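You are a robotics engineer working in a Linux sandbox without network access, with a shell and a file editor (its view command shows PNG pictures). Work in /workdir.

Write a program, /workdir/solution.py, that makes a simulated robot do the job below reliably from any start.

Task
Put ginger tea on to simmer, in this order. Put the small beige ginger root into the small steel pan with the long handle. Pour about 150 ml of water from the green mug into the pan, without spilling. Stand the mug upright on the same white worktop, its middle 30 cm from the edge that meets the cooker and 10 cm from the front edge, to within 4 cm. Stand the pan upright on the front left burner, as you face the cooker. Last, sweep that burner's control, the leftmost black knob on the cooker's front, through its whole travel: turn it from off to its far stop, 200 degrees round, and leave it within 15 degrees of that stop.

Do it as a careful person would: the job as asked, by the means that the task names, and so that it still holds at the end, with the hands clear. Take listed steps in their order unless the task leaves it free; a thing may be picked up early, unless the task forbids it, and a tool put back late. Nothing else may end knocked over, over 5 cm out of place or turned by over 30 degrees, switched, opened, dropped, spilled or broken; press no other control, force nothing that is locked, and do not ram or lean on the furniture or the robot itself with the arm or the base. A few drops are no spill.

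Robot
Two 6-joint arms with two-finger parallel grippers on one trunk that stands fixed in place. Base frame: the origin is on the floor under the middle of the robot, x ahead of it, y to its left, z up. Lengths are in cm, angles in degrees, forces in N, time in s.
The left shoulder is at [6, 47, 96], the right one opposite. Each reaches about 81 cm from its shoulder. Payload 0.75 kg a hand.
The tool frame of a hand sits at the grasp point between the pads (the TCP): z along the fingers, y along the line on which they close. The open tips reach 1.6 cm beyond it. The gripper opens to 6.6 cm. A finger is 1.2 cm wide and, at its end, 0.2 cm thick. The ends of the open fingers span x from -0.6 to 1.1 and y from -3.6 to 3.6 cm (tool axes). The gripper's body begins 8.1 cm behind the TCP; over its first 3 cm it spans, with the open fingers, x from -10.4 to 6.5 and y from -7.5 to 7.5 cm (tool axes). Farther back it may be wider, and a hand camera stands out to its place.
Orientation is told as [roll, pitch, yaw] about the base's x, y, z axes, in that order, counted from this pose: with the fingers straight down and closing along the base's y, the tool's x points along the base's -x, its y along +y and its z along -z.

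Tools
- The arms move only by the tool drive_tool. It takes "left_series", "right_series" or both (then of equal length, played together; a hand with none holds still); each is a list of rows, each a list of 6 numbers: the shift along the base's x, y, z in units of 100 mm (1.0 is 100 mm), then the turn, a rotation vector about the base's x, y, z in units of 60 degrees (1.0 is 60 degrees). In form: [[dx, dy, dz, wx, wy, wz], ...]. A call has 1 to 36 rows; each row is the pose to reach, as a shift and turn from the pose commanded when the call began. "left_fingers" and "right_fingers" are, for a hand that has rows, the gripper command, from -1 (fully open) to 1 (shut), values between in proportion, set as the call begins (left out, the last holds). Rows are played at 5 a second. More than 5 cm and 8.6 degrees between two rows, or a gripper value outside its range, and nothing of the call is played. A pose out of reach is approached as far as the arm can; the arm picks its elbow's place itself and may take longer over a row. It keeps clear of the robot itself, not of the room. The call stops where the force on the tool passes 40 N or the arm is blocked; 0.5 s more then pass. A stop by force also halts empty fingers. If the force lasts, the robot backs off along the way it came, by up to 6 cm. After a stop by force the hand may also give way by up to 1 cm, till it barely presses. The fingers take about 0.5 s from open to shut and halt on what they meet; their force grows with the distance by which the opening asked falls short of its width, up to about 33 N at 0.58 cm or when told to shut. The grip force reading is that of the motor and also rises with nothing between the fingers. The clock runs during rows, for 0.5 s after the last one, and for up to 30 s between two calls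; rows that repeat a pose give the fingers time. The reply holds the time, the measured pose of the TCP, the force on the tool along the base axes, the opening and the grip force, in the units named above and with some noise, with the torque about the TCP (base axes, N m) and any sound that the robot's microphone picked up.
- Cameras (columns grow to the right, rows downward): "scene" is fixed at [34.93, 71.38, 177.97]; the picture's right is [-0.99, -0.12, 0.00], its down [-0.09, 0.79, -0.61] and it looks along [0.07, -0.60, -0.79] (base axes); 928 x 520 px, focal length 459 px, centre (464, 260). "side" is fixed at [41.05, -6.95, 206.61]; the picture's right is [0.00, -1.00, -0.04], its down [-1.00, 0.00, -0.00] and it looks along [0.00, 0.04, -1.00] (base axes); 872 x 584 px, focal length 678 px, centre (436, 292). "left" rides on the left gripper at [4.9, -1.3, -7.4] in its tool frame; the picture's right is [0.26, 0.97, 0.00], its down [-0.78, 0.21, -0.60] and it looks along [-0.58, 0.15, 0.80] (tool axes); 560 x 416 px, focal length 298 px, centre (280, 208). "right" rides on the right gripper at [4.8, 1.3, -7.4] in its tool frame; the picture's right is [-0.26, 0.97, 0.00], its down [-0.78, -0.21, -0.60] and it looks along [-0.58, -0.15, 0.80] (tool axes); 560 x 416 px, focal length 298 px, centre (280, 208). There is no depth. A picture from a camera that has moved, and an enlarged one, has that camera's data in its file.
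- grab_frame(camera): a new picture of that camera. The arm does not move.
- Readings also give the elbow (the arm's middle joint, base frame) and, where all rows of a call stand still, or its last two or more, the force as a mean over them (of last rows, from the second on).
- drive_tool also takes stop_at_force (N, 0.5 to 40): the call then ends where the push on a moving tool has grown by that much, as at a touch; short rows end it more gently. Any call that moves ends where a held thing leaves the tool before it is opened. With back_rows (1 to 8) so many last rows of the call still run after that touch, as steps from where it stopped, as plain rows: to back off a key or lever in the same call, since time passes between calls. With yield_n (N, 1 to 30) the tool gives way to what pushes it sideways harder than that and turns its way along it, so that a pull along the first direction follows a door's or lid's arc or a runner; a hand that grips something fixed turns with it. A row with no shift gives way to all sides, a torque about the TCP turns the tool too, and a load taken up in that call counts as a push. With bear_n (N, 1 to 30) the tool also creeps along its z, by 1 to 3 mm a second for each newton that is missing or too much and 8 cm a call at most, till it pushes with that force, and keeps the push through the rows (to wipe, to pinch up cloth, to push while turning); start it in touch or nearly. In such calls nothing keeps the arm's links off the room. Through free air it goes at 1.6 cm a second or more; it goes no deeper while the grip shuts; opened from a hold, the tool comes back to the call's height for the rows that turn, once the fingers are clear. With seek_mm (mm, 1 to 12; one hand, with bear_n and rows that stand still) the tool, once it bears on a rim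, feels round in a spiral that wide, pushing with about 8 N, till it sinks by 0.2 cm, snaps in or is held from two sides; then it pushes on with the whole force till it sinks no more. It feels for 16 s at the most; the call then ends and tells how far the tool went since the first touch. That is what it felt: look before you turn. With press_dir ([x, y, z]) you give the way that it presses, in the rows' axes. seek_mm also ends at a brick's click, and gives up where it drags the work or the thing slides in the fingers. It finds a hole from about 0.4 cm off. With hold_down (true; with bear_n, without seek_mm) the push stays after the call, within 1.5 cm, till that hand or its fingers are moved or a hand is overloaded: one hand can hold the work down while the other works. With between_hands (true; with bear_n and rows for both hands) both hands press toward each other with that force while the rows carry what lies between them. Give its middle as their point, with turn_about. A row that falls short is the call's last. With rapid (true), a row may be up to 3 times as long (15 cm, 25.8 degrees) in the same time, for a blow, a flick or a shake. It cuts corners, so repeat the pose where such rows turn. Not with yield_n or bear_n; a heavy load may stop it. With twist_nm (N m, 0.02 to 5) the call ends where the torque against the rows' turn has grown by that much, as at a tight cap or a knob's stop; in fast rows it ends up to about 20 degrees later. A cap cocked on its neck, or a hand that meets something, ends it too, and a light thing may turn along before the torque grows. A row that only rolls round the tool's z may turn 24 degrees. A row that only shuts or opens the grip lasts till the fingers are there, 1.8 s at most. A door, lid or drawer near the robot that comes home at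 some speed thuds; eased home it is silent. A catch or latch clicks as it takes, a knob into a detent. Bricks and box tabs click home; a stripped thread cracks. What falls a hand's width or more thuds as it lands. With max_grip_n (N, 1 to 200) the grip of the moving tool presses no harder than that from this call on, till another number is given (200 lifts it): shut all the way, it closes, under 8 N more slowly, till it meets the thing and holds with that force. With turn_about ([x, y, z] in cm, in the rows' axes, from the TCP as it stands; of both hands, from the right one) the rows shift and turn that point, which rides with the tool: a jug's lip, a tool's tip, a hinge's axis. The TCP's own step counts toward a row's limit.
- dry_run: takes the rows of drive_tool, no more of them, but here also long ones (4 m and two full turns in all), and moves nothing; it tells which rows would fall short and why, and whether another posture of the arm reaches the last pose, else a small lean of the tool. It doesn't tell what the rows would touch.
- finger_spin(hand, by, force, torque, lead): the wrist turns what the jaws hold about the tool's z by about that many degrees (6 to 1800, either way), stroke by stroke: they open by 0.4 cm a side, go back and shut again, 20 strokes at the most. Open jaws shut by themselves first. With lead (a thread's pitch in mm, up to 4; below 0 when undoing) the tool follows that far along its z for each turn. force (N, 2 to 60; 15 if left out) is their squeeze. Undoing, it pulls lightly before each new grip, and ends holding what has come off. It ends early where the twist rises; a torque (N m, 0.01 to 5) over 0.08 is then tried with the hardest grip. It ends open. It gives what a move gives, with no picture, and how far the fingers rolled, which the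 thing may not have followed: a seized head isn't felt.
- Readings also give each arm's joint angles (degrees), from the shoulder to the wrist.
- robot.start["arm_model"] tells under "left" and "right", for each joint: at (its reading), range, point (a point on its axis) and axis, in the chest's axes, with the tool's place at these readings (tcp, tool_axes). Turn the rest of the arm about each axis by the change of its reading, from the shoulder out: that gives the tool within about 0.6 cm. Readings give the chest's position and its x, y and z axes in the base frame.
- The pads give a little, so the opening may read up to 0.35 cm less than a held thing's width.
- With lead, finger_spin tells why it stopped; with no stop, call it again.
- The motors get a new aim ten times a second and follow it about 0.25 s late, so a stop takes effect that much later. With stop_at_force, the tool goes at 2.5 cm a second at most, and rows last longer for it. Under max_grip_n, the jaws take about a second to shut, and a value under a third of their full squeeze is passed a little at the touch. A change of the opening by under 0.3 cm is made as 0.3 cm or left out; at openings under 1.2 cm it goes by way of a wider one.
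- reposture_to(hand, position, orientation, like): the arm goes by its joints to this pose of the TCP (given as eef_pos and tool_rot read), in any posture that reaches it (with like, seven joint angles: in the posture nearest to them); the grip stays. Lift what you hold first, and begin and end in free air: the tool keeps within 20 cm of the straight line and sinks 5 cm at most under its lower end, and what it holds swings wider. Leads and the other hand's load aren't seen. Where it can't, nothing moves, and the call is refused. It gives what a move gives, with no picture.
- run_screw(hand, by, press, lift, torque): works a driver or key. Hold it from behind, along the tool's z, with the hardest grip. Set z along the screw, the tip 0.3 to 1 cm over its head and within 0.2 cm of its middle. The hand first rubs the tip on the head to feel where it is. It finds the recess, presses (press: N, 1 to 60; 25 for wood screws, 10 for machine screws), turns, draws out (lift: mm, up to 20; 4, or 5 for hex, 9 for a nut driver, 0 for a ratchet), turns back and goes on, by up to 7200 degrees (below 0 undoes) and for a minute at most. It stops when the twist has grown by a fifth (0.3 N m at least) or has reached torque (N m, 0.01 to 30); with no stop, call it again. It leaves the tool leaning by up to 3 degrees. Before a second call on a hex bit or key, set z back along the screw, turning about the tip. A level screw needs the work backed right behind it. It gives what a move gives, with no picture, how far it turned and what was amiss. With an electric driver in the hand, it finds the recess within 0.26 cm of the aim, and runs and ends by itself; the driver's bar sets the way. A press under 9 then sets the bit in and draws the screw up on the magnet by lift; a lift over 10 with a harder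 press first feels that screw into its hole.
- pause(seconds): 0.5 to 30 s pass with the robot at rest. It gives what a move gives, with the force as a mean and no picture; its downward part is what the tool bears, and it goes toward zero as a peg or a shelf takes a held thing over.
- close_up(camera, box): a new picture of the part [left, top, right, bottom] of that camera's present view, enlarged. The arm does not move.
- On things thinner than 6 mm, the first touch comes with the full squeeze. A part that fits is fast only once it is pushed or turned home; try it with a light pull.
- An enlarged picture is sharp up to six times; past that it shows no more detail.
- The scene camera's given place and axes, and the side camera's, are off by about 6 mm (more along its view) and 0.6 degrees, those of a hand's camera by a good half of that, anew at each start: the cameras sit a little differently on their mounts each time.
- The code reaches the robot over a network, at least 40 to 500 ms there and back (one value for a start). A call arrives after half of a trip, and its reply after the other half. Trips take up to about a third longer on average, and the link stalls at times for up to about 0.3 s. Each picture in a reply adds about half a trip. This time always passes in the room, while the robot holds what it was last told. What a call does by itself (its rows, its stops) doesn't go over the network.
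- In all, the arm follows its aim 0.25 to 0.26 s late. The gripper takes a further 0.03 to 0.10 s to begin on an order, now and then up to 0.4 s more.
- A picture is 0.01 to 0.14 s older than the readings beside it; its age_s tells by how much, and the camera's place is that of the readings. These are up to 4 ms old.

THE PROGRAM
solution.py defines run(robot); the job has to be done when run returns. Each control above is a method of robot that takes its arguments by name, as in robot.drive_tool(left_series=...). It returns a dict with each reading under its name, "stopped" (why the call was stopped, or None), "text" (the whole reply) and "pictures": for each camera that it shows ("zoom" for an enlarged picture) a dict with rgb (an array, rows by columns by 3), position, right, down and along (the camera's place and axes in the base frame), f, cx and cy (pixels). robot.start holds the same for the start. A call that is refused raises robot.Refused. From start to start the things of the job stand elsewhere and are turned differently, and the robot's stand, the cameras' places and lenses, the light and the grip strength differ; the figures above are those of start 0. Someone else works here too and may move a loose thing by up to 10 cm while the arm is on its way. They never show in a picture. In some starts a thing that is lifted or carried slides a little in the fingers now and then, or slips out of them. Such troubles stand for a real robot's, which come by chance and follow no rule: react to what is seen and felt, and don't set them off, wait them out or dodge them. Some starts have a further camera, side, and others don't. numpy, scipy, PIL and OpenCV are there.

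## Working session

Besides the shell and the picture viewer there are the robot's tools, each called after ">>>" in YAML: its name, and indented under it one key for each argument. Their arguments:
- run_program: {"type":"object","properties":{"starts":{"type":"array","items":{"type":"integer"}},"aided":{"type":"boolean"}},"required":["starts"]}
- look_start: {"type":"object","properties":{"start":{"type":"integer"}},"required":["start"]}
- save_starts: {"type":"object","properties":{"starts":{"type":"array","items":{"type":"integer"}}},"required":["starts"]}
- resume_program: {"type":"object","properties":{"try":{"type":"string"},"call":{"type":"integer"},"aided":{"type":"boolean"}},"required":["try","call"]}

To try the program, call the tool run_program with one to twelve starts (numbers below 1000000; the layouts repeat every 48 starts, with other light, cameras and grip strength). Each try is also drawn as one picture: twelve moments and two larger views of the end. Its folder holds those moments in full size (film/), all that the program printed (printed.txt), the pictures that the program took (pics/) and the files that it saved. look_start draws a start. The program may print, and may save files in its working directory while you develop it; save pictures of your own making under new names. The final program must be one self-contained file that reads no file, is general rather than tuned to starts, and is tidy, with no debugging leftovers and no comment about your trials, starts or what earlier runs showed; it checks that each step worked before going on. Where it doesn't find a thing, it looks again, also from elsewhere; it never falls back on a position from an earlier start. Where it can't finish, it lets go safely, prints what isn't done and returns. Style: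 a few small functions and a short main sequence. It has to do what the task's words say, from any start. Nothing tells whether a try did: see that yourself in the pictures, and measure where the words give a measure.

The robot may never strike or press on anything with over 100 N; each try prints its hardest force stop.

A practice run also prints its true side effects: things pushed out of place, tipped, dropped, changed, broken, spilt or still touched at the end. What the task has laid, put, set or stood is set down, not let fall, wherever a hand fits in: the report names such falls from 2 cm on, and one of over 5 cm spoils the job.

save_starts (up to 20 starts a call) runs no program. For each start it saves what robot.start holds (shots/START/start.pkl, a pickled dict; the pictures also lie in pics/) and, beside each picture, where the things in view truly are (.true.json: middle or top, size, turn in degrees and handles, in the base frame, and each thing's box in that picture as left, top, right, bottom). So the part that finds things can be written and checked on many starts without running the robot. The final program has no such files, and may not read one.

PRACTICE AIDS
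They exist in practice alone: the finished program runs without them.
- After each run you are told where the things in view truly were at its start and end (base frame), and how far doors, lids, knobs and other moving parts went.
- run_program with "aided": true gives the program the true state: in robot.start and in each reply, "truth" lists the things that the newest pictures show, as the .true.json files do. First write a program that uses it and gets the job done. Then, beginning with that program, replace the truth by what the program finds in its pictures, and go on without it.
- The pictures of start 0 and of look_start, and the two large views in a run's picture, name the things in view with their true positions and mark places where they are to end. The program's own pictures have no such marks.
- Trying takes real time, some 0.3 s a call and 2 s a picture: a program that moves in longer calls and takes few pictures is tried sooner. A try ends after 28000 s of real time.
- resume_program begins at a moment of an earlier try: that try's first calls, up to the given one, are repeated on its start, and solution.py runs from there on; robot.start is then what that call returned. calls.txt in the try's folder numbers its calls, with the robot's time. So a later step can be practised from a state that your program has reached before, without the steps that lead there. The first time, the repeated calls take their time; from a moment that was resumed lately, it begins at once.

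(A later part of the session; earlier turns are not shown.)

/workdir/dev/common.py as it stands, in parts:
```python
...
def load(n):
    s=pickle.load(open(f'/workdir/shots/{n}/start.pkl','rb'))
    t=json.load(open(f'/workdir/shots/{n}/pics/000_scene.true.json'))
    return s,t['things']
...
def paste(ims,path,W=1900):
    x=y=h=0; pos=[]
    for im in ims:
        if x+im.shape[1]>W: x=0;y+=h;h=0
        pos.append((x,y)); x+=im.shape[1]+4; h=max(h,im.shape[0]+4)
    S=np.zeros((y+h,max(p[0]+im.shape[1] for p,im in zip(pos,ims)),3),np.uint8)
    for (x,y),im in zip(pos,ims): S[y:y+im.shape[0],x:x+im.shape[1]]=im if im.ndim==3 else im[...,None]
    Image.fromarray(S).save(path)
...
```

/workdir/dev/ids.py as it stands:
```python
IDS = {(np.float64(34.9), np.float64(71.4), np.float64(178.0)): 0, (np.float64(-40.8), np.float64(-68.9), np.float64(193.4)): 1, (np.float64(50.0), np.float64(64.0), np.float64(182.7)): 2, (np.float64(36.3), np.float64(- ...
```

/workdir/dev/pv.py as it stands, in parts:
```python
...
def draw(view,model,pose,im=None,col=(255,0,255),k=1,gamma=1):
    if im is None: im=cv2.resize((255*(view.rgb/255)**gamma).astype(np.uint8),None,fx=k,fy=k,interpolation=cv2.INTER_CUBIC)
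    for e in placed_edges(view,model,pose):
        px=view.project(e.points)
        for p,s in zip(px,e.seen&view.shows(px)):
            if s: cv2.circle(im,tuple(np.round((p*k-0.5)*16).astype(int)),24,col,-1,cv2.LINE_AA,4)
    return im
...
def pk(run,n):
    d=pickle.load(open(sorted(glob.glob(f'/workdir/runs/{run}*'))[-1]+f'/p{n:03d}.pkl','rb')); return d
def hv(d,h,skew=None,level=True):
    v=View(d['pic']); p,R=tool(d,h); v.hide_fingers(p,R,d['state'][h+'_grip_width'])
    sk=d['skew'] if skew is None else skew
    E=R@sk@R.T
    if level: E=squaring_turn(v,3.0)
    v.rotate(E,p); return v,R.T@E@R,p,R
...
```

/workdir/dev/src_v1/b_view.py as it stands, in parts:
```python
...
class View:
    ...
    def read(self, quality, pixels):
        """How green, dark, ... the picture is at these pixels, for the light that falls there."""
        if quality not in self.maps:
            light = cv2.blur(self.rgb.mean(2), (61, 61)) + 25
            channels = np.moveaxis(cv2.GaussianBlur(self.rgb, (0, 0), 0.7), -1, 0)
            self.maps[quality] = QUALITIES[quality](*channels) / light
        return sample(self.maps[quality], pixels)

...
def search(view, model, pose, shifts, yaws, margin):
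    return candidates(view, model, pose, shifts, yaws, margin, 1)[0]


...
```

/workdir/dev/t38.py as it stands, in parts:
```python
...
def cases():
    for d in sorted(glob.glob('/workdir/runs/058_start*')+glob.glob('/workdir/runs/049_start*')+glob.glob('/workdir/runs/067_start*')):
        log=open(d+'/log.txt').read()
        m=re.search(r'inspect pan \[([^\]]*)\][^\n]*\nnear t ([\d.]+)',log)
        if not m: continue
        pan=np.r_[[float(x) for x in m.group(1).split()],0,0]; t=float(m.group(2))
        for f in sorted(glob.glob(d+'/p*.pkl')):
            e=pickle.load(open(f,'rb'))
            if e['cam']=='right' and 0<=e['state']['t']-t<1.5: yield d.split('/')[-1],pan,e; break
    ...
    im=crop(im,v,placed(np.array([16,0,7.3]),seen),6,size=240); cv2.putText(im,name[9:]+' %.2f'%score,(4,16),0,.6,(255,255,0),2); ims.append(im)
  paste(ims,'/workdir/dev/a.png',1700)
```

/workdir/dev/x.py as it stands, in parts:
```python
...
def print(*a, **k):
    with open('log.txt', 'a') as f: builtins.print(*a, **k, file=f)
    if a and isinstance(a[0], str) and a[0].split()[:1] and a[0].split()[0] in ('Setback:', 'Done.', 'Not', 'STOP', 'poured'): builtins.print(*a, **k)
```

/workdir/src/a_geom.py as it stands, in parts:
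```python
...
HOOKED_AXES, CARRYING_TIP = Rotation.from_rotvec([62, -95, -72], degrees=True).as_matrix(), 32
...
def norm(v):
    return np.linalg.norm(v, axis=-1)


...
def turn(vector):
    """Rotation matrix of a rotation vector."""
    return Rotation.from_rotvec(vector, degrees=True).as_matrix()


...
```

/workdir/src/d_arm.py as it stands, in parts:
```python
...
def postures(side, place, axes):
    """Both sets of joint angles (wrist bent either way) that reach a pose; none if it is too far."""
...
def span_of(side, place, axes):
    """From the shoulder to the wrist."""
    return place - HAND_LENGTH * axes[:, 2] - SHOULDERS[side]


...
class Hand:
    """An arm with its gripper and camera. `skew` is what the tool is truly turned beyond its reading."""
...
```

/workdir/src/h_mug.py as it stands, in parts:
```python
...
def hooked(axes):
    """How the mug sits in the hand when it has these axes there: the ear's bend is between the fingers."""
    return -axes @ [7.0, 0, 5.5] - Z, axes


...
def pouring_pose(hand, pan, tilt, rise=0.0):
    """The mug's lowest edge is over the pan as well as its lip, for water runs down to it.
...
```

```bash
cd /workdir; grep -l "STOP stopped in row [0-9]* (left hand): the f" runs/0[4-7]*/log.txt | while read f; do echo $f; grep -A1 -B1 "STOP stopped in row [0-9]* (left hand): the f" $f | cut -c1-170; done
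```

```text
runs/044_start0/log.txt
aimed 70.1
STOP stopped in row 6 (left hand): the force on the tool passed its limit at 40 
STOP stopped in row 7 (left hand): the force on the tool passed its limit at 40 
STOP stopped in row 6 (left hand): the force on the tool passed its limit at 40 
Setback: the mug can't be tilted
--
water [ 49.92  12.98  91.69 -33.8 ] 0.26 depth 7.5 0.17 ml 54
STOP stopped in row 3 (left hand): the force on the tool passed its limit at 40 
SHORT [ 57.  49.   0.  47. -64. 120.  97.]
STOP stopped in row 3 (left hand): the force on the tool passed its limit at 40 
Setback: the left arm is blocked
runs/044_start6/log.txt
inspect pan [  56.07   -1.53   89.68 -122.92] 0.63 [-1.45  1.37 -1.78]
STOP stopped in row 3 (left hand): the force on the tool passed its limit at 41 
near [ 38.06   5.1   91.97 -40.9   -0.    -0.  ] 0.12 [ 3.21 -4.83 -2.43]
runs/046_start22/log.txt
aimed 70.1
STOP stopped in row 7 (left hand): the force on the tool passed its limit at 40 
STOP stopped in row 7 (left hand): the force on the tool passed its limit at 40 
STOP stopped in row 9 (left hand): the force on the tool passed its limit at 40 
Setback: the mug can't be tilted
runs/067_start145/log.txt
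handle 0.2 0.67 Setback: the mug doesn't show in the hand
STOP stopped in row 3 (left hand): the force on the tool passed its limit at 40 
folded 57.8 54.3 [ 42.9    4.39 110.51] [ 25.5 -14.2  -1.2]
runs/067_start166/log.txt
aimed 70.7
STOP stopped in row 15 (left hand): the force on the tool passed its limit at 40
handle 0.1 0.71 watch 0.33 tilt 19.3 slid [ 3.  8. -0.] pan [-2.8 -1.5  2. ] ('true', 23, 96.9) err [ 0.8  3.2 -3.2] edge [1.8 1.3 2.9]
runs/072_start16/log.txt
inspect mug [ 40.39  22.21  91.02 149.52] 0.45 [ 2.06 -0.73 -3.83]
STOP stopped in row 2 (left hand): the force on the tool passed its limit at 40 
STOP stopped in row 5 (left hand): the force on the tool passed its limit at 42 
runs/072_start18/log.txt
inspect mug [ 39.52  21.63  91.52 150.45] 0.38 [-2.5   1.95  0.03]
STOP stopped in row 2 (left hand): the force on the tool passed its limit at 40 
STOP stopped in row 6 (left hand): the force on the tool passed its limit at 40 
runs/073_start0/log.txt
 t 56.5 l [ 56.91   0.62 113.92] [  89.4  -85.3 -151.5] F [-19.  15.  -7.] w 0.51 32.6 q [  35.   32.    0.   67.  106.   28. -112.] 
handle 0.1 0.65 STOP stopped in row 6 (left hand): the force on the tool passed its limit at 40 
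folded 51.6 49.5 [ 52.87   6.35 110.85] [ 1.9 -1.   2.3]
runs/073_start2/log.txt
SHORT [  40.   44.    0.   71.  175.   55. -142.]
STOP stopped in row 3 (left hand): the force on the tool passed its limit at 40 
STOP stopped in row 6 (left hand): the force on the tool passed its limit at 40 
folded 50.8 50.7 [ 57.59   1.78 107.08] [-2.4  0.9  0.8]
runs/075_start144/log.txt
aimed 71.4
STOP stopped in row 15 (left hand): the force on the tool passed its limit at 40
handle 0.1 0.64 watch 0.44 tilt 23.1 slid [0. 5. 6.] pan [-0.  -0.  -0.4] ('true', 25, 96.9) err [-0.3 -0.2 -0.2] edge [ 0.3 -2.4  5.5]
```

```bash
cd /workdir/dev; cat > t39.py <<'EOF'
from pv import *
np.set_printoptions(precision=1, suppress=True, linewidth=200)
e=pk('075_start144',91); s=e['state']
for C in ((41,-9),(31,-19),(31,1)):
  for slip in ((0,5,6),(0,25,0)):
    h=Hand(None,'left',dict(s)); h.skew=turn([3,1.38,-0.18])
    h.hold=hooked(turn(slip)@HOOKED_AXES)
    pan=np.array([C[0]+26.8,C[1]+17,92.5,-125,0,0])
    print(C,slip)
    for last in (71.4,50):
      Q=[]
      for t in np.linspace(last,20,8):
        p,a=pouring_pose(h,pan+np.r_[0,0,(last-t)/8,0,0,0],t)
        Q.append(np.r_[postures('left',p,a@h.skew.T)[0][[1,3]], norm(span_of('left',p,a@h.skew.T))])
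      Q=np.array(Q); print('  q2',Q[:,0],'q4',Q[:,1],'span',Q[[0,-1],2])
EOF
python3 t39.py
```

```text
(41, -9) (0, 5, 6)
  q2 [43.7 42.4 41.4 40.5 39.7 39.1 38.6 37.9] q4 [64.9 63.8 62.5 61.  59.4 57.8 56.3 55.2] span [54.1 56.2]
  q2 [42.  41.5 40.9 40.4 40.  39.6 39.1 38.5] q4 [63.6 62.9 62.2 61.5 60.8 60.1 59.6 59.2] span [54.4 55.4]
(41, -9) (0, 25, 0)
  q2 [43.4 41.8 40.2 38.7 37.1 35.4 33.  30. ] q4 [62.4 61.9 61.4 61.  61.  61.7 64.1 69.3] span [54.7 53. ]
  q2 [40.1 39.1 38.1 37.  35.9 34.5 32.8 31.1] q4 [63.9 64.  64.2 64.7 65.4 66.9 69.5 72.5] span [54.3 52.1]
(31, -19) (0, 5, 6)
  q2 [40.  38.6 37.4 36.4 35.6 34.9 34.2 33.4] q4 [71.8 70.8 69.6 68.3 66.8 65.4 64.  63. ] span [52.3 54.5]
  q2 [38.2 37.6 37.  36.4 35.9 35.5 35.  34.4] q4 [70.6 70.  69.4 68.7 68.  67.4 66.9 66.6] span [52.6 53.7]
(31, -19) (0, 25, 0)
  q2 [39.5 37.8 36.2 34.6 33.  31.3 29.1 26.2] q4 [69.6 69.1 68.6 68.2 68.1 68.7 70.8 75.4] span [52.9 51.3]
  q2 [36.3 35.3 34.2 33.1 32.  30.8 29.1 27.6] q4 [70.8 70.9 71.1 71.5 72.1 73.4 75.8 78.5] span [52.6 50.5]
(31, 1) (0, 5, 6)
  q2 [20.1 18.1 16.3 14.8 13.5 12.3 11.2 10.1] q4 [107.2 106.3 105.2 104.1 102.9 101.7 100.5  99.6] span [40.6 43.5]
  q2 [17.5 16.6 15.7 14.9 14.2 13.5 12.8 12. ] q4 [106.1 105.6 105.  104.4 103.8 103.3 102.8 102.4] span [41.  42.4]
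(31, 1) (0, 25, 0)
  q2 [18.9 16.7 14.6 12.7 10.8  8.9  6.8  4.4] q4 [105.5 104.9 104.3 103.7 103.3 103.4 104.6 107.6] span [41.2 40.4]
  q2 [15.3 14.  12.8 11.7 10.5  9.3  7.8  6.5] q4 [106.  105.8 105.8 105.9 106.2 107.  108.5 110.5] span [41.1 39.3]
```

```bash
cd /workdir; for f in runs/0{46,49,58,67,74,75}_*/log.txt; do grep -m3 "^water" $f | sed 's/.*ml //' | sort -n | sed -n 2p; done | sort -n | tr '\n' ' '; echo; grep -h "^poured" runs/0{58,74,75}_*/log.txt | cut -c8-12 | tr '\n' ' '; echo; cut -c1-200 runs/075_start150/log.txt | sed -n '/^burner/,/^knob/p'; grep -B3 -A6 STOP runs/075_start145/log.txt | cut -c1-200
```

```text
61 64 100 194 195 197 197 198 198 198 198 198 198 198 199 199 199 199 199 200 202 202 202 202 202 203 203 203 204 204 205 205 206 207 207 207 207 208 208 208 209 210 211 211 213 213 213 214 216 218 
140.4 136.6 163.5 140.4 147.2 145.2 137.5 154.9 151.0 159.7 157.3 147.2 166.4 163.5 163.5 135.6 157.7 169.3 168.8 149.1 160.6 134.6 137.5 160.6 134.6 154.9 
burner [ 15.25 -18.25   0.2 ] [0.82] [-2.52 -1.61 -3.51]
inspect pan [  57.92    4.43   89.42 -155.54] 0.33 [ 0.12 -2.46 -1.98]
inspect pan [  61.65   -1.31   89.11 -122.11] 0.52 [-2.14  0.5  -1.34]
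inspect pan [  58.14    1.78   89.46 -122.75] 0.36 [ 0.61 -2.4  -2.21]
inspect pan [  58.62    1.03   89.43 -124.19] 0.39 [ 0.12 -2.55 -2.26]
near t 186.8 r [ 44.57 -19.15 100.02] [ 63.2   3.5 -32.6] F [-3.  2.  3.] w 6.61 0.1 q [ 23.   2.   0. 122.  93.  32. -18.] 
handle [-0.26 -0.32  0.85] 0.17 [-0.97 -2.62 -2.17]
near t 189.3 r [ 44.24 -20.07 101.53] [ 61.6   3.6 -32.9] F [ 0.  2. -9.] w 6.61 0.2 q [ 22.  -1.   0. 121.  84.  32.  -8.] 
handle [ 1.83 -1.95 -0.57] 0.38 [-1.26 -2.36 -2.04]
STOP stopped in row 2 (right hand): the force on the tool passed its limit at 40
at handle [-0.77 -1.68  1.62] [-0.3 -0.1 -1. ]
Setback: the pan isn't between the fingers
burner [ 15.25 -18.25   0.2 ] [0.8] [-2.66 -1.61 -3.83]
inspect pan [  59.28    1.6    89.08 -124.57] 0.38 [-0.18 -2.22 -2.15]
near t 224.4 r [ 45.31 -18.62  99.74] [ 63.    3.  -33.9] F [2. 0. 5.] w 6.54 0.0 q [ 24.   4.   0. 120.  95.  30. -19.] 
handle [-1.16 -1.28  1.38] 0.23 [-0.75 -2.33 -2.04]
at handle [ 0.45 -0.67  0.54] [-19.1 -21.    7. ]
grip t 234.9 r [ 49.93 -12.94  98.72] [ 63.2   2.4 -34.2] F [-13. -16.   7.] w 2.32 33.1 q [ 29.  15.   0. 106.  94.  25. -15.] 
('true', 1, 91.4)
lifted t 239.7 r [ 47.57 -15.49 111.15] [ 71.3   2.7 -32.8] F [12.  8. -7.] w 1.86 33.2 q [ 26.   1.   0. 106.  81.  31.   2.] 
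('true', 8, 101.2)
over [-0.03  0.03  1.54] [ 1.  -2.4  3.3]
further [ 0.18 -0.08  0.05] [ 0.5 -5.2  5.6]
down ('true', 2, 94.4)
off burner [-2.74 -0.64  0.44] 0.66
off burner [0.81 0.38 0.5 ] 0.64
knob [ 2.81 -1.08  0.75] 0.99 angle -0.0 0.82 ('true', 0.0)
knob [-0.2  -0.01 -0.6 ] 0.9 angle 79.0 0.88 ('true', 77.4)
at [-2.15 -0.48  0.19] [-6.  -7.5  3.9]
turned 42 3.73 [-2.94 -0.35 -0.01] [-23.3 -18.8  17. ]
STOP stopped in row 1 (right hand): the force on the tool passed its limit at 41
knob [0.19 0.06 0.22] 0.98 angle 116.7 0.92 ('true', 115.9)
at [-1.87 -0.05  0.3 ] [-5.5 -6.7  3.4]
turned 42 5.36 [-2.9  -0.22 -0.46] [-21.5 -19.4   4.6]
knob [-0.1  -0.02 -0.16] 0.98 angle 148.0 0.95 ('true', 147.1)
at [-2.18 -0.26  0.24] [-5.  -7.   4.6]
turned 42 3.39 [-3.03 -0.38 -0.27] [-24.9 -20.   15.8]
STOP stopped in row 1 (right hand): the force on the tool passed its limit at 40
knob [ 0.16 -0.02  0.41] 0.97 angle 177.4 0.7 ('true', 175.8)
at [-2.07  0.31  0.57] [-10.   -7.2   1.8]
turned 35 4.88 [-3.02  0.34  0.36] [-27.5 -17.4   7.8]
knob [-0.21 -0.01 -0.52] 0.96 angle 199.1 0.87 ('true', 200.0)
Done.
```

```bash
cd /workdir; grep -n "" runs/075_start150/calls.txt | awk -F'[ :]' '$3>160 && $3<236 && /grab_frame/' | tr '\n' ';'; ls runs/075_start150/p1[2-9]*.pkl | tr '\n' ' '
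```

```text
130:130 162.8 s grab_frame;133:133 165.7 s grab_frame;138:138 171.3 s grab_frame;142:142 176.2 s grab_frame;146:146 179.9 s grab_frame;150:150 186.8 s grab_frame;153:153 189.4 s grab_frame;171:171 214.5 s grab_frame;174:174 217.5 s grab_frame;178:178 224.5 s grab_frame;runs/075_start150/p122.pkl runs/075_start150/p123.pkl runs/075_start150/p130.pkl runs/075_start150/p133.pkl runs/075_start150/p138.pkl runs/075_start150/p142.pkl runs/075_start150/p146.pkl runs/075_start150/p150.pkl runs/075_start150/p153.pkl runs/075_start150/p171.pkl runs/075_start150/p174.pkl runs/075_start150/p178.pkl runs/075_start150/p186.pkl runs/075_start150/p189.pkl runs/075_start150/p195.pkl 
```

```bash
cd /workdir/dev; cat > t40.py <<'EOF'
from pv import *
np.set_printoptions(precision=2, suppress=True, linewidth=200)
ims=[]
P={133:[57.92,4.43,89.42,-155.54],138:[61.65,-1.31,89.11,-122.11],142:[58.14,1.78,89.46,-122.75],146:[58.62,1.03,89.43,-124.19],174:[59.28,1.6,89.08,-124.57]}
for n,p in P.items():
    v,sk,pl,R=hv(pk('075_start150',n),'right')
    im=draw(v,pan_model,np.r_[p,0,0],gamma=.7); cv2.putText(im,str(n),(4,16),0,.6,(255,255,0),2); ims.append(im)
for n,p in {150:np.r_[58.62-.26,1.03-.32,89.43+.85,-124.19,0,0],153:np.r_[58.62+1.83,1.03-1.95,89.43-.57,-124.19,0,0],178:np.r_[59.28-1.16,1.6-1.28,89.08+1.38,-124.57,0,0]}.items():
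    v,sk,pl,R=hv(pk('075_start150',n),'right')
    im=draw(v,pan_handle_end_on,p,gamma=.7); cv2.putText(im,str(n),(4,16),0,.6,(255,255,0),2); ims.append(im)
paste(ims,'/workdir/dev/a.png',1700)
EOF
python3 t40.py; cut -c1-200 ../runs/075_start150/log.txt | head -24
```

```text
corner [(array([ 30.58, -17.74]), 0.86), (array([ 31.63, -18.37]), 0.97)] [-4.36 -1.04  0.74]
locate [('ginger', array([33.38, -9.38, 91.4 , 95.66]), 0.36), ('mug', array([ 38.88,   2.38,  91.4 , 148.48]), 0.45), ('pan', array([  55.35,   -1.8 ,   91.4 , -125.01]), 0.61)]
locate [('ginger', array([34.3 , -9.96, 91.4 , 92.26]), 0.67)]
inspect ginger [35.16 -9.7  91.39 90.59] 0.68 [-4.51 -0.66  1.43]
near [35.15 -9.64 91.49 90.82] 0.65 [-4.25  0.65  2.56]
at ginger [ 0.1  -0.09 -0.18] [  8.8 -16.4   9.8] [-0.4   0.21 -0.89]
touched [ 0.04 -0.1  -0.34] [  6.3 -13.7   7.1]
gripped [ 0.11 -0.2  -0.2 ] 2.32
inspect pan [  57.04   -1.16   91.8  -125.01] 0.54 [-3.7  -1.66  2.41]
release [0.   0.   5.33] [-0.02 -0.07  0.  ] dip 45
inspect pan [  56.1    -1.19   91.89 -125.01] 0.57 [-3.7  -0.61  2.41]
ginger area 7.360957135575135
inspect mug [ 40.44   2.32  91.02 151.23] 0.52 [-4.39 -1.07 -0.02]
water [ 40.42   2.33  91.06 151.51] 0.4 depth 3.2 0.39 ml 219
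inspect mug [ 40.32   2.41  91.31 151.28] 0.47 [-4.51 -0.74  0.07]
water [ 40.25   2.46  91.52 151.46] 0.35 depth 3.35 0.42 ml 214
inspect mug [ 40.27   2.39  91.41 150.57] 0.46 [-4.59 -0.66  0.53]
water [ 40.21   2.45  91.6  150.68] 0.35 depth 3.38 0.41 ml 213
inspect pan [  55.7    -2.05   89.55 -122.56] 0.5 [-1.43  1.62 -1.46]
near [ 42.08   2.3   93.63 151.61  -0.09  -0.06] 0.54 [1.27 2.55 1.89]
near [ 41.97   2.42  93.32 151.64  -0.16  -0.04] 0.67 [3.24 3.67 2.65]
 t 92.2 l [ 45.31  -7.5  110.39] [179.4 -88.  108.4] F [-13.  18.  -5.] w 0.53 32.9 q [  47.   30.    0.   78.  126.   32. -130.] 
handle 0.1 0.75 watch 0.56 tilt 20.5 slid [ 1.  1. -2.] pan [2.5 1.  1.7] ('true', 20, 100.9) err [-0.1 -0.1  0.4] edge [-1.4 -5.9 10.4]
handle 0.1 0.75 watch 0.58 tilt 34.5 slid [ 1.  1. -2.] pan [-0.2 -0.   0.5] ('true', 34, 99.6) err [-0.   0.   0.1] edge [ 0.3 -3.4  9. ]
```

View /workdir/dev/a.png

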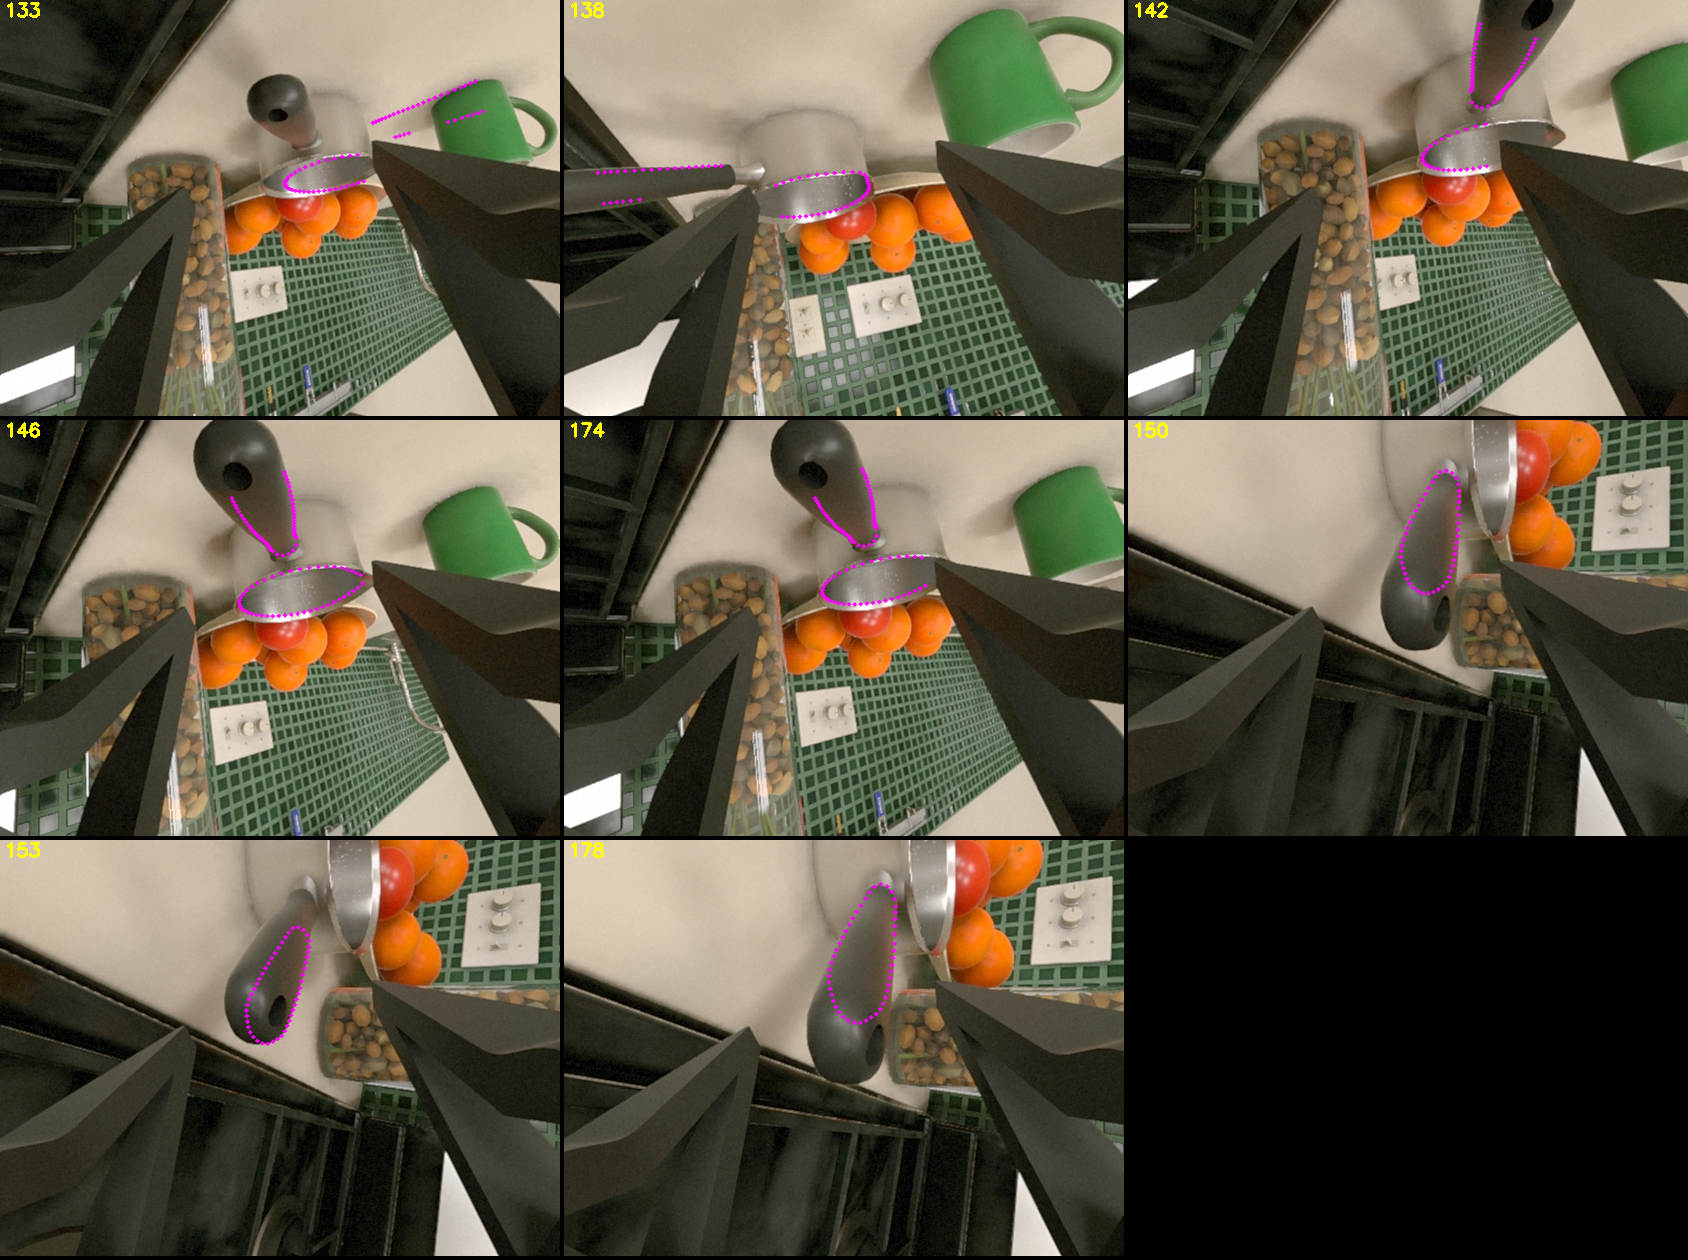

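```bash
cd /workdir/dev; cat > t41.py <<'EOF'
from pv import *
import re
np.set_printoptions(precision=2, suppress=True, linewidth=200)
C=[]
for d in sorted(sum((glob.glob(f'/workdir/runs/{r}_start*') for r in ('049','058','067','075')),[])):
    log=open(d+'/log.txt').read()
    if '\nburner' not in log: continue
    a,b=log.split('\nburner',1)
    num=lambda s: np.array([float(x) for x in s.split()])
    before=num(re.findall(r'inspect pan \[([^\]]*)\]',a)[-1])
    b1=b.split('\nnear t')[0]
    ins=[(num(p),float(s)) for p,s in re.findall(r'inspect pan \[([^\]]*)\] ([\d.]+)',b1)]
    m=re.search(r'\nnear t ([\d.]+)',b); h=re.search(r'\nhandle \[([^\]]*)\] ([\d.]+)',b)
    if not m: continue
    t=float(m.group(1))
    E=[]
    for f in sorted(glob.glob(d+'/p*.pkl')):
        e=pickle.load(open(f,'rb'))
        if e['cam']=='right' and e['state']['t']<t+1.5: E.append(e)
    E=E[-len(ins)-1:]
    cm=num(re.search(r'array\(\[([^\]]*)\]\), [\d.]+\)\] ',log).group(1).replace(',',' '))
    C.append(dict(name=d.split('/')[-1],before=before,ins=ins,views=E[:-1],near=E[-1],corner=np.r_[cm,91.4]))
    print(d.split('/')[-1],'before',before,'ins',[(p[2].round(1),s) for p,s in ins],(ins[-1][0]-before),'handle',h and (num(h.group(1)),h.group(2)))
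pickle.dump(C,open('/tmp/pc.pkl','wb'))
EOF
python3 t41.py | sed 's/np.float64//g; s/array//g'
```

```text
Traceback (most recent call last):
  File "/workdir/dev/t41.py", line 21, in <module>
    cm=num(re.search(r'array\(\[([^\]]*)\]\), [\d.]+\)\] ',log).group(1).replace(',',' '))
           ^^^^^^^^^^^^^^^^^^^^^^^^^^^^^^^^^^^^^^^^^^^^^^^^^^^^^^^^^^
AttributeError: 'NoneType' object has no attribute 'group'
```

```bash
cd /workdir/dev; sed -i "s|    cm=num(re.search.*|    cm=np.array({6:(31,-19),9:(31,-19),1:(31,-9),24:(31,-9),45:(31,-9),43:(31,-4),23:(31,6),2:(36,-14),46:(36,-14),27:(36,-4),37:(36,-4),17:(36,1),20:(36,1),44:(36,1),**{k:(36,6) for k in (3,21,29,31,38,39,41,42)},**{k:(41,-9) for k in (0,8,22,25,30,36)}}.get(int(d.split('start')[-1])%48,(31,1)),float)|" t41.py; python3 t41.py | sed 's/np.float64//g; s/array//g'
```

```text
049_start59 before [  57.71   17.31   91.71 -125.99] ins [((91.9), 0.61)] [-0.77  0.25  0.22  0.63] handle (([ 1.28, -0.37, -0.56]), '0.3')
049_start60 before [  56.36   18.06   92.19 -125.34] ins [((91.8), 0.55)] [-0.42 -0.51 -0.34  0.25] handle (([-1.17, -0.17,  0.32]), '0.51')
049_start68 before [  61.47   17.66   90.95 -125.57] ins [((91.7), 0.56)] [ 0.6  -0.11  0.74  0.04] handle (([-1.14, -0.53, -0.39]), '0.5')
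049_start73 before [  66.32    7.95   91.75 -125.26] ins [((91.8), 0.61)] [-0.14 -0.72  0.   -0.16] handle (([ 0.15,  0.7 , -0.41]), '0.3')
049_start78 before [  65.56    7.79   91.83 -126.27] ins [((92.4), 0.55)] [ 0.49 -0.31  0.6   0.09] handle (([-1.  , -0.66, -0.48]), '0.51')
049_start79 before [  61.56   22.25   91.73 -125.72] ins [((91.5), 0.45)] [-0.51  0.31 -0.25  0.82] handle (([0.45, 0.13, 0.03]), '0.26')
049_start84 before [  66.51    7.91   91.41 -125.37] ins [((91.6), 0.52)] [-0.12 -0.13  0.21  0.  ] handle (([ 0.49,  0.23, -0.53]), '0.26')
049_start85 before [  60.27   12.99   92.26 -119.16] ins [((92.0), 0.5)] [ 0.03 -0.07 -0.23  0.07] handle (([ 0.  , -0.32, -0.37]), '0.25')
049_start87 before [  61.27   22.53   92.38 -122.  ] ins [((91.9), 0.45)] [-0.65  0.09 -0.47  0.09] handle (([ 1.06, -0.06, -0.34]), '0.27')
049_start92 before [  61.16   17.94   92.02 -119.62] ins [((91.8), 0.52)] [-0.87  0.16 -0.27  0.37] handle (([ 0.76,  0.03, -0.21]), '0.29')
049_start93 before [  54.95    8.79   91.18 -119.55] ins [((91.4), 0.59)] [ 0.17 -0.49  0.26 -0.44] handle (([ 0.83,  0.88, -0.27]), '0.28')
058_start102 before [  55.93   -2.14   90.54 -128.32] ins [((90.7), 0.55)] [ 0.23 -0.27  0.18  0.07] handle (([-0.05,  0.86,  0.67]), '0.3')
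058_start104 before [  67.03    7.77   92.54 -125.46] ins [((92.2), 0.67)] [-0.71 -0.14 -0.3   0.03] handle (([ 0.37, -0.39, -0.72]), '0.25')
058_start109 before [  56.5    17.84   92.09 -125.53] ins [((92.0), 0.59)] [-0.12 -0.31 -0.08  0.27] handle (([-0.9 , -0.86, -0.33]), '0.52')
058_start114 before [  56.24   18.09   91.19 -125.74] ins [((91.2), 0.62)] [ 0.16 -1.17  0.03  0.34] handle (([-0.42,  1.12, -0.2 ]), '0.34')
058_start116 before [  60.25   18.9    91.15 -118.5 ] ins [((91.1), 0.54)] [ 0.22 -0.54 -0.03  0.26] handle (([-0.28,  0.3 , -0.21]), '0.32')
058_start119 before [  56.64   23.07   91.3  -125.21] ins [((91.5), 0.54)] [-0.09 -0.3   0.21  0.14] handle (([ 0.06, -0.06, -0.17]), '0.3')
058_start121 before [  66.59    7.9    90.82 -125.19] ins [((91.5), 0.47)] [-0.08  0.35  0.72 -0.12] handle (([ 0.4 , -0.23, -0.2 ]), '0.3')
058_start133 before [  60.93   12.95   91.89 -117.94] ins [((91.8), 0.55)] [-0.4   0.38 -0.04  0.03] handle (([ 0.26, -0.6 , -0.4 ]), '0.32')
058_start135 before [  61.85   22.44   92.23 -125.47] ins [((91.7), 0.45)] [-0.42  0.59 -0.51  0.66] handle (([ 0.33, -0.59,  0.05]), '0.32')
058_start139 before [  56.37   12.99   91.47 -124.29] ins [((91.6), 0.53)] [ 0.03 -0.17  0.1   0.08] handle (([ 0.78,  0.02, -0.49]), '0.26')
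058_start143 before [  56.44   18.8    91.08 -125.58] ins [((91.3), 0.59)] [ 0.17 -0.42  0.26  0.31] handle (([-1.45, -0.25, -0.17]), '0.52')
058_start98 before [  61.48    2.59   91.8  -126.41] ins [((91.9), 0.6)] [-0.5  -0.24  0.08  0.11] handle (([ 0.49,  0.3 , -0.49]), '0.26')
067_start144 before [  66.4     7.39   92.1  -125.99] ins [((92.0), 0.62)] [-0.08 -0.66 -0.07 -0.23] handle (([ 0.48,  0.63, -0.44]), '0.3')
067_start145 before [  55.98    8.09   91.22 -123.13] ins [((91.2), 0.54)] [-0.17 -0.63 -0.01 -0.23] handle (([1.63, 0.85, 1.54]), '0.37')
067_start147 before [  60.83   22.72   91.46 -122.63] ins [((91.5), 0.48)] [-0.36 -0.34  0.    0.07] handle (([ 1.06,  0.64, -0.32]), '0.24')
067_start166 before [  66.79    7.88   91.84 -125.27] ins [((91.7), 0.54), ((91.6), 0.48)] [-2.55  4.03 -0.21 -0.11] handle (([-0.48, -1.61, -0.22]), '0.52')
075_start144 before [  66.69    7.6    92.6  -125.47] ins [((91.9), 0.51), ((92.3), 0.65)] [ -1.42  -3.21  -0.28 -38.4 ] handle (([-0.05,  0.58, -0.06]), '0.57')
075_start145 before [  56.61    7.95   91.17 -127.78] ins [((90.9), 0.51)] [-0.36 -0.55 -0.23  0.13] handle (([0.32, 0.38, 2.25]), '0.42')
075_start146 before [  61.17    2.6    92.09 -122.07] ins [((92.1), 0.64)] [-0.78 -0.52 -0.03 -0.09] handle (([-0.27,  0.21,  0.17]), '0.45')
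075_start147 before [  60.94   22.61   91.48 -124.25] ins [((91.4), 0.45)] [-0.43 -0.3  -0.07  0.2 ] handle (([-0.9 , -0.4 ,  0.78]), '0.47')
075_start150 before [  55.7    -2.05   89.55 -122.56] ins [((89.4), 0.33), ((89.1), 0.52), ((89.5), 0.36), ((89.4), 0.39)] [ 2.92  3.08 -0.12 -1.63] handle (([-0.26, -0.32,  0.85]), '0.17')
075_start169 before [  66.72    8.17   91.2  -125.56] ins [((91.3), 0.56)] [-0.21 -0.16  0.14  0.08] handle (([-0.91, -0.2 ,  0.59]), '0.51')
```

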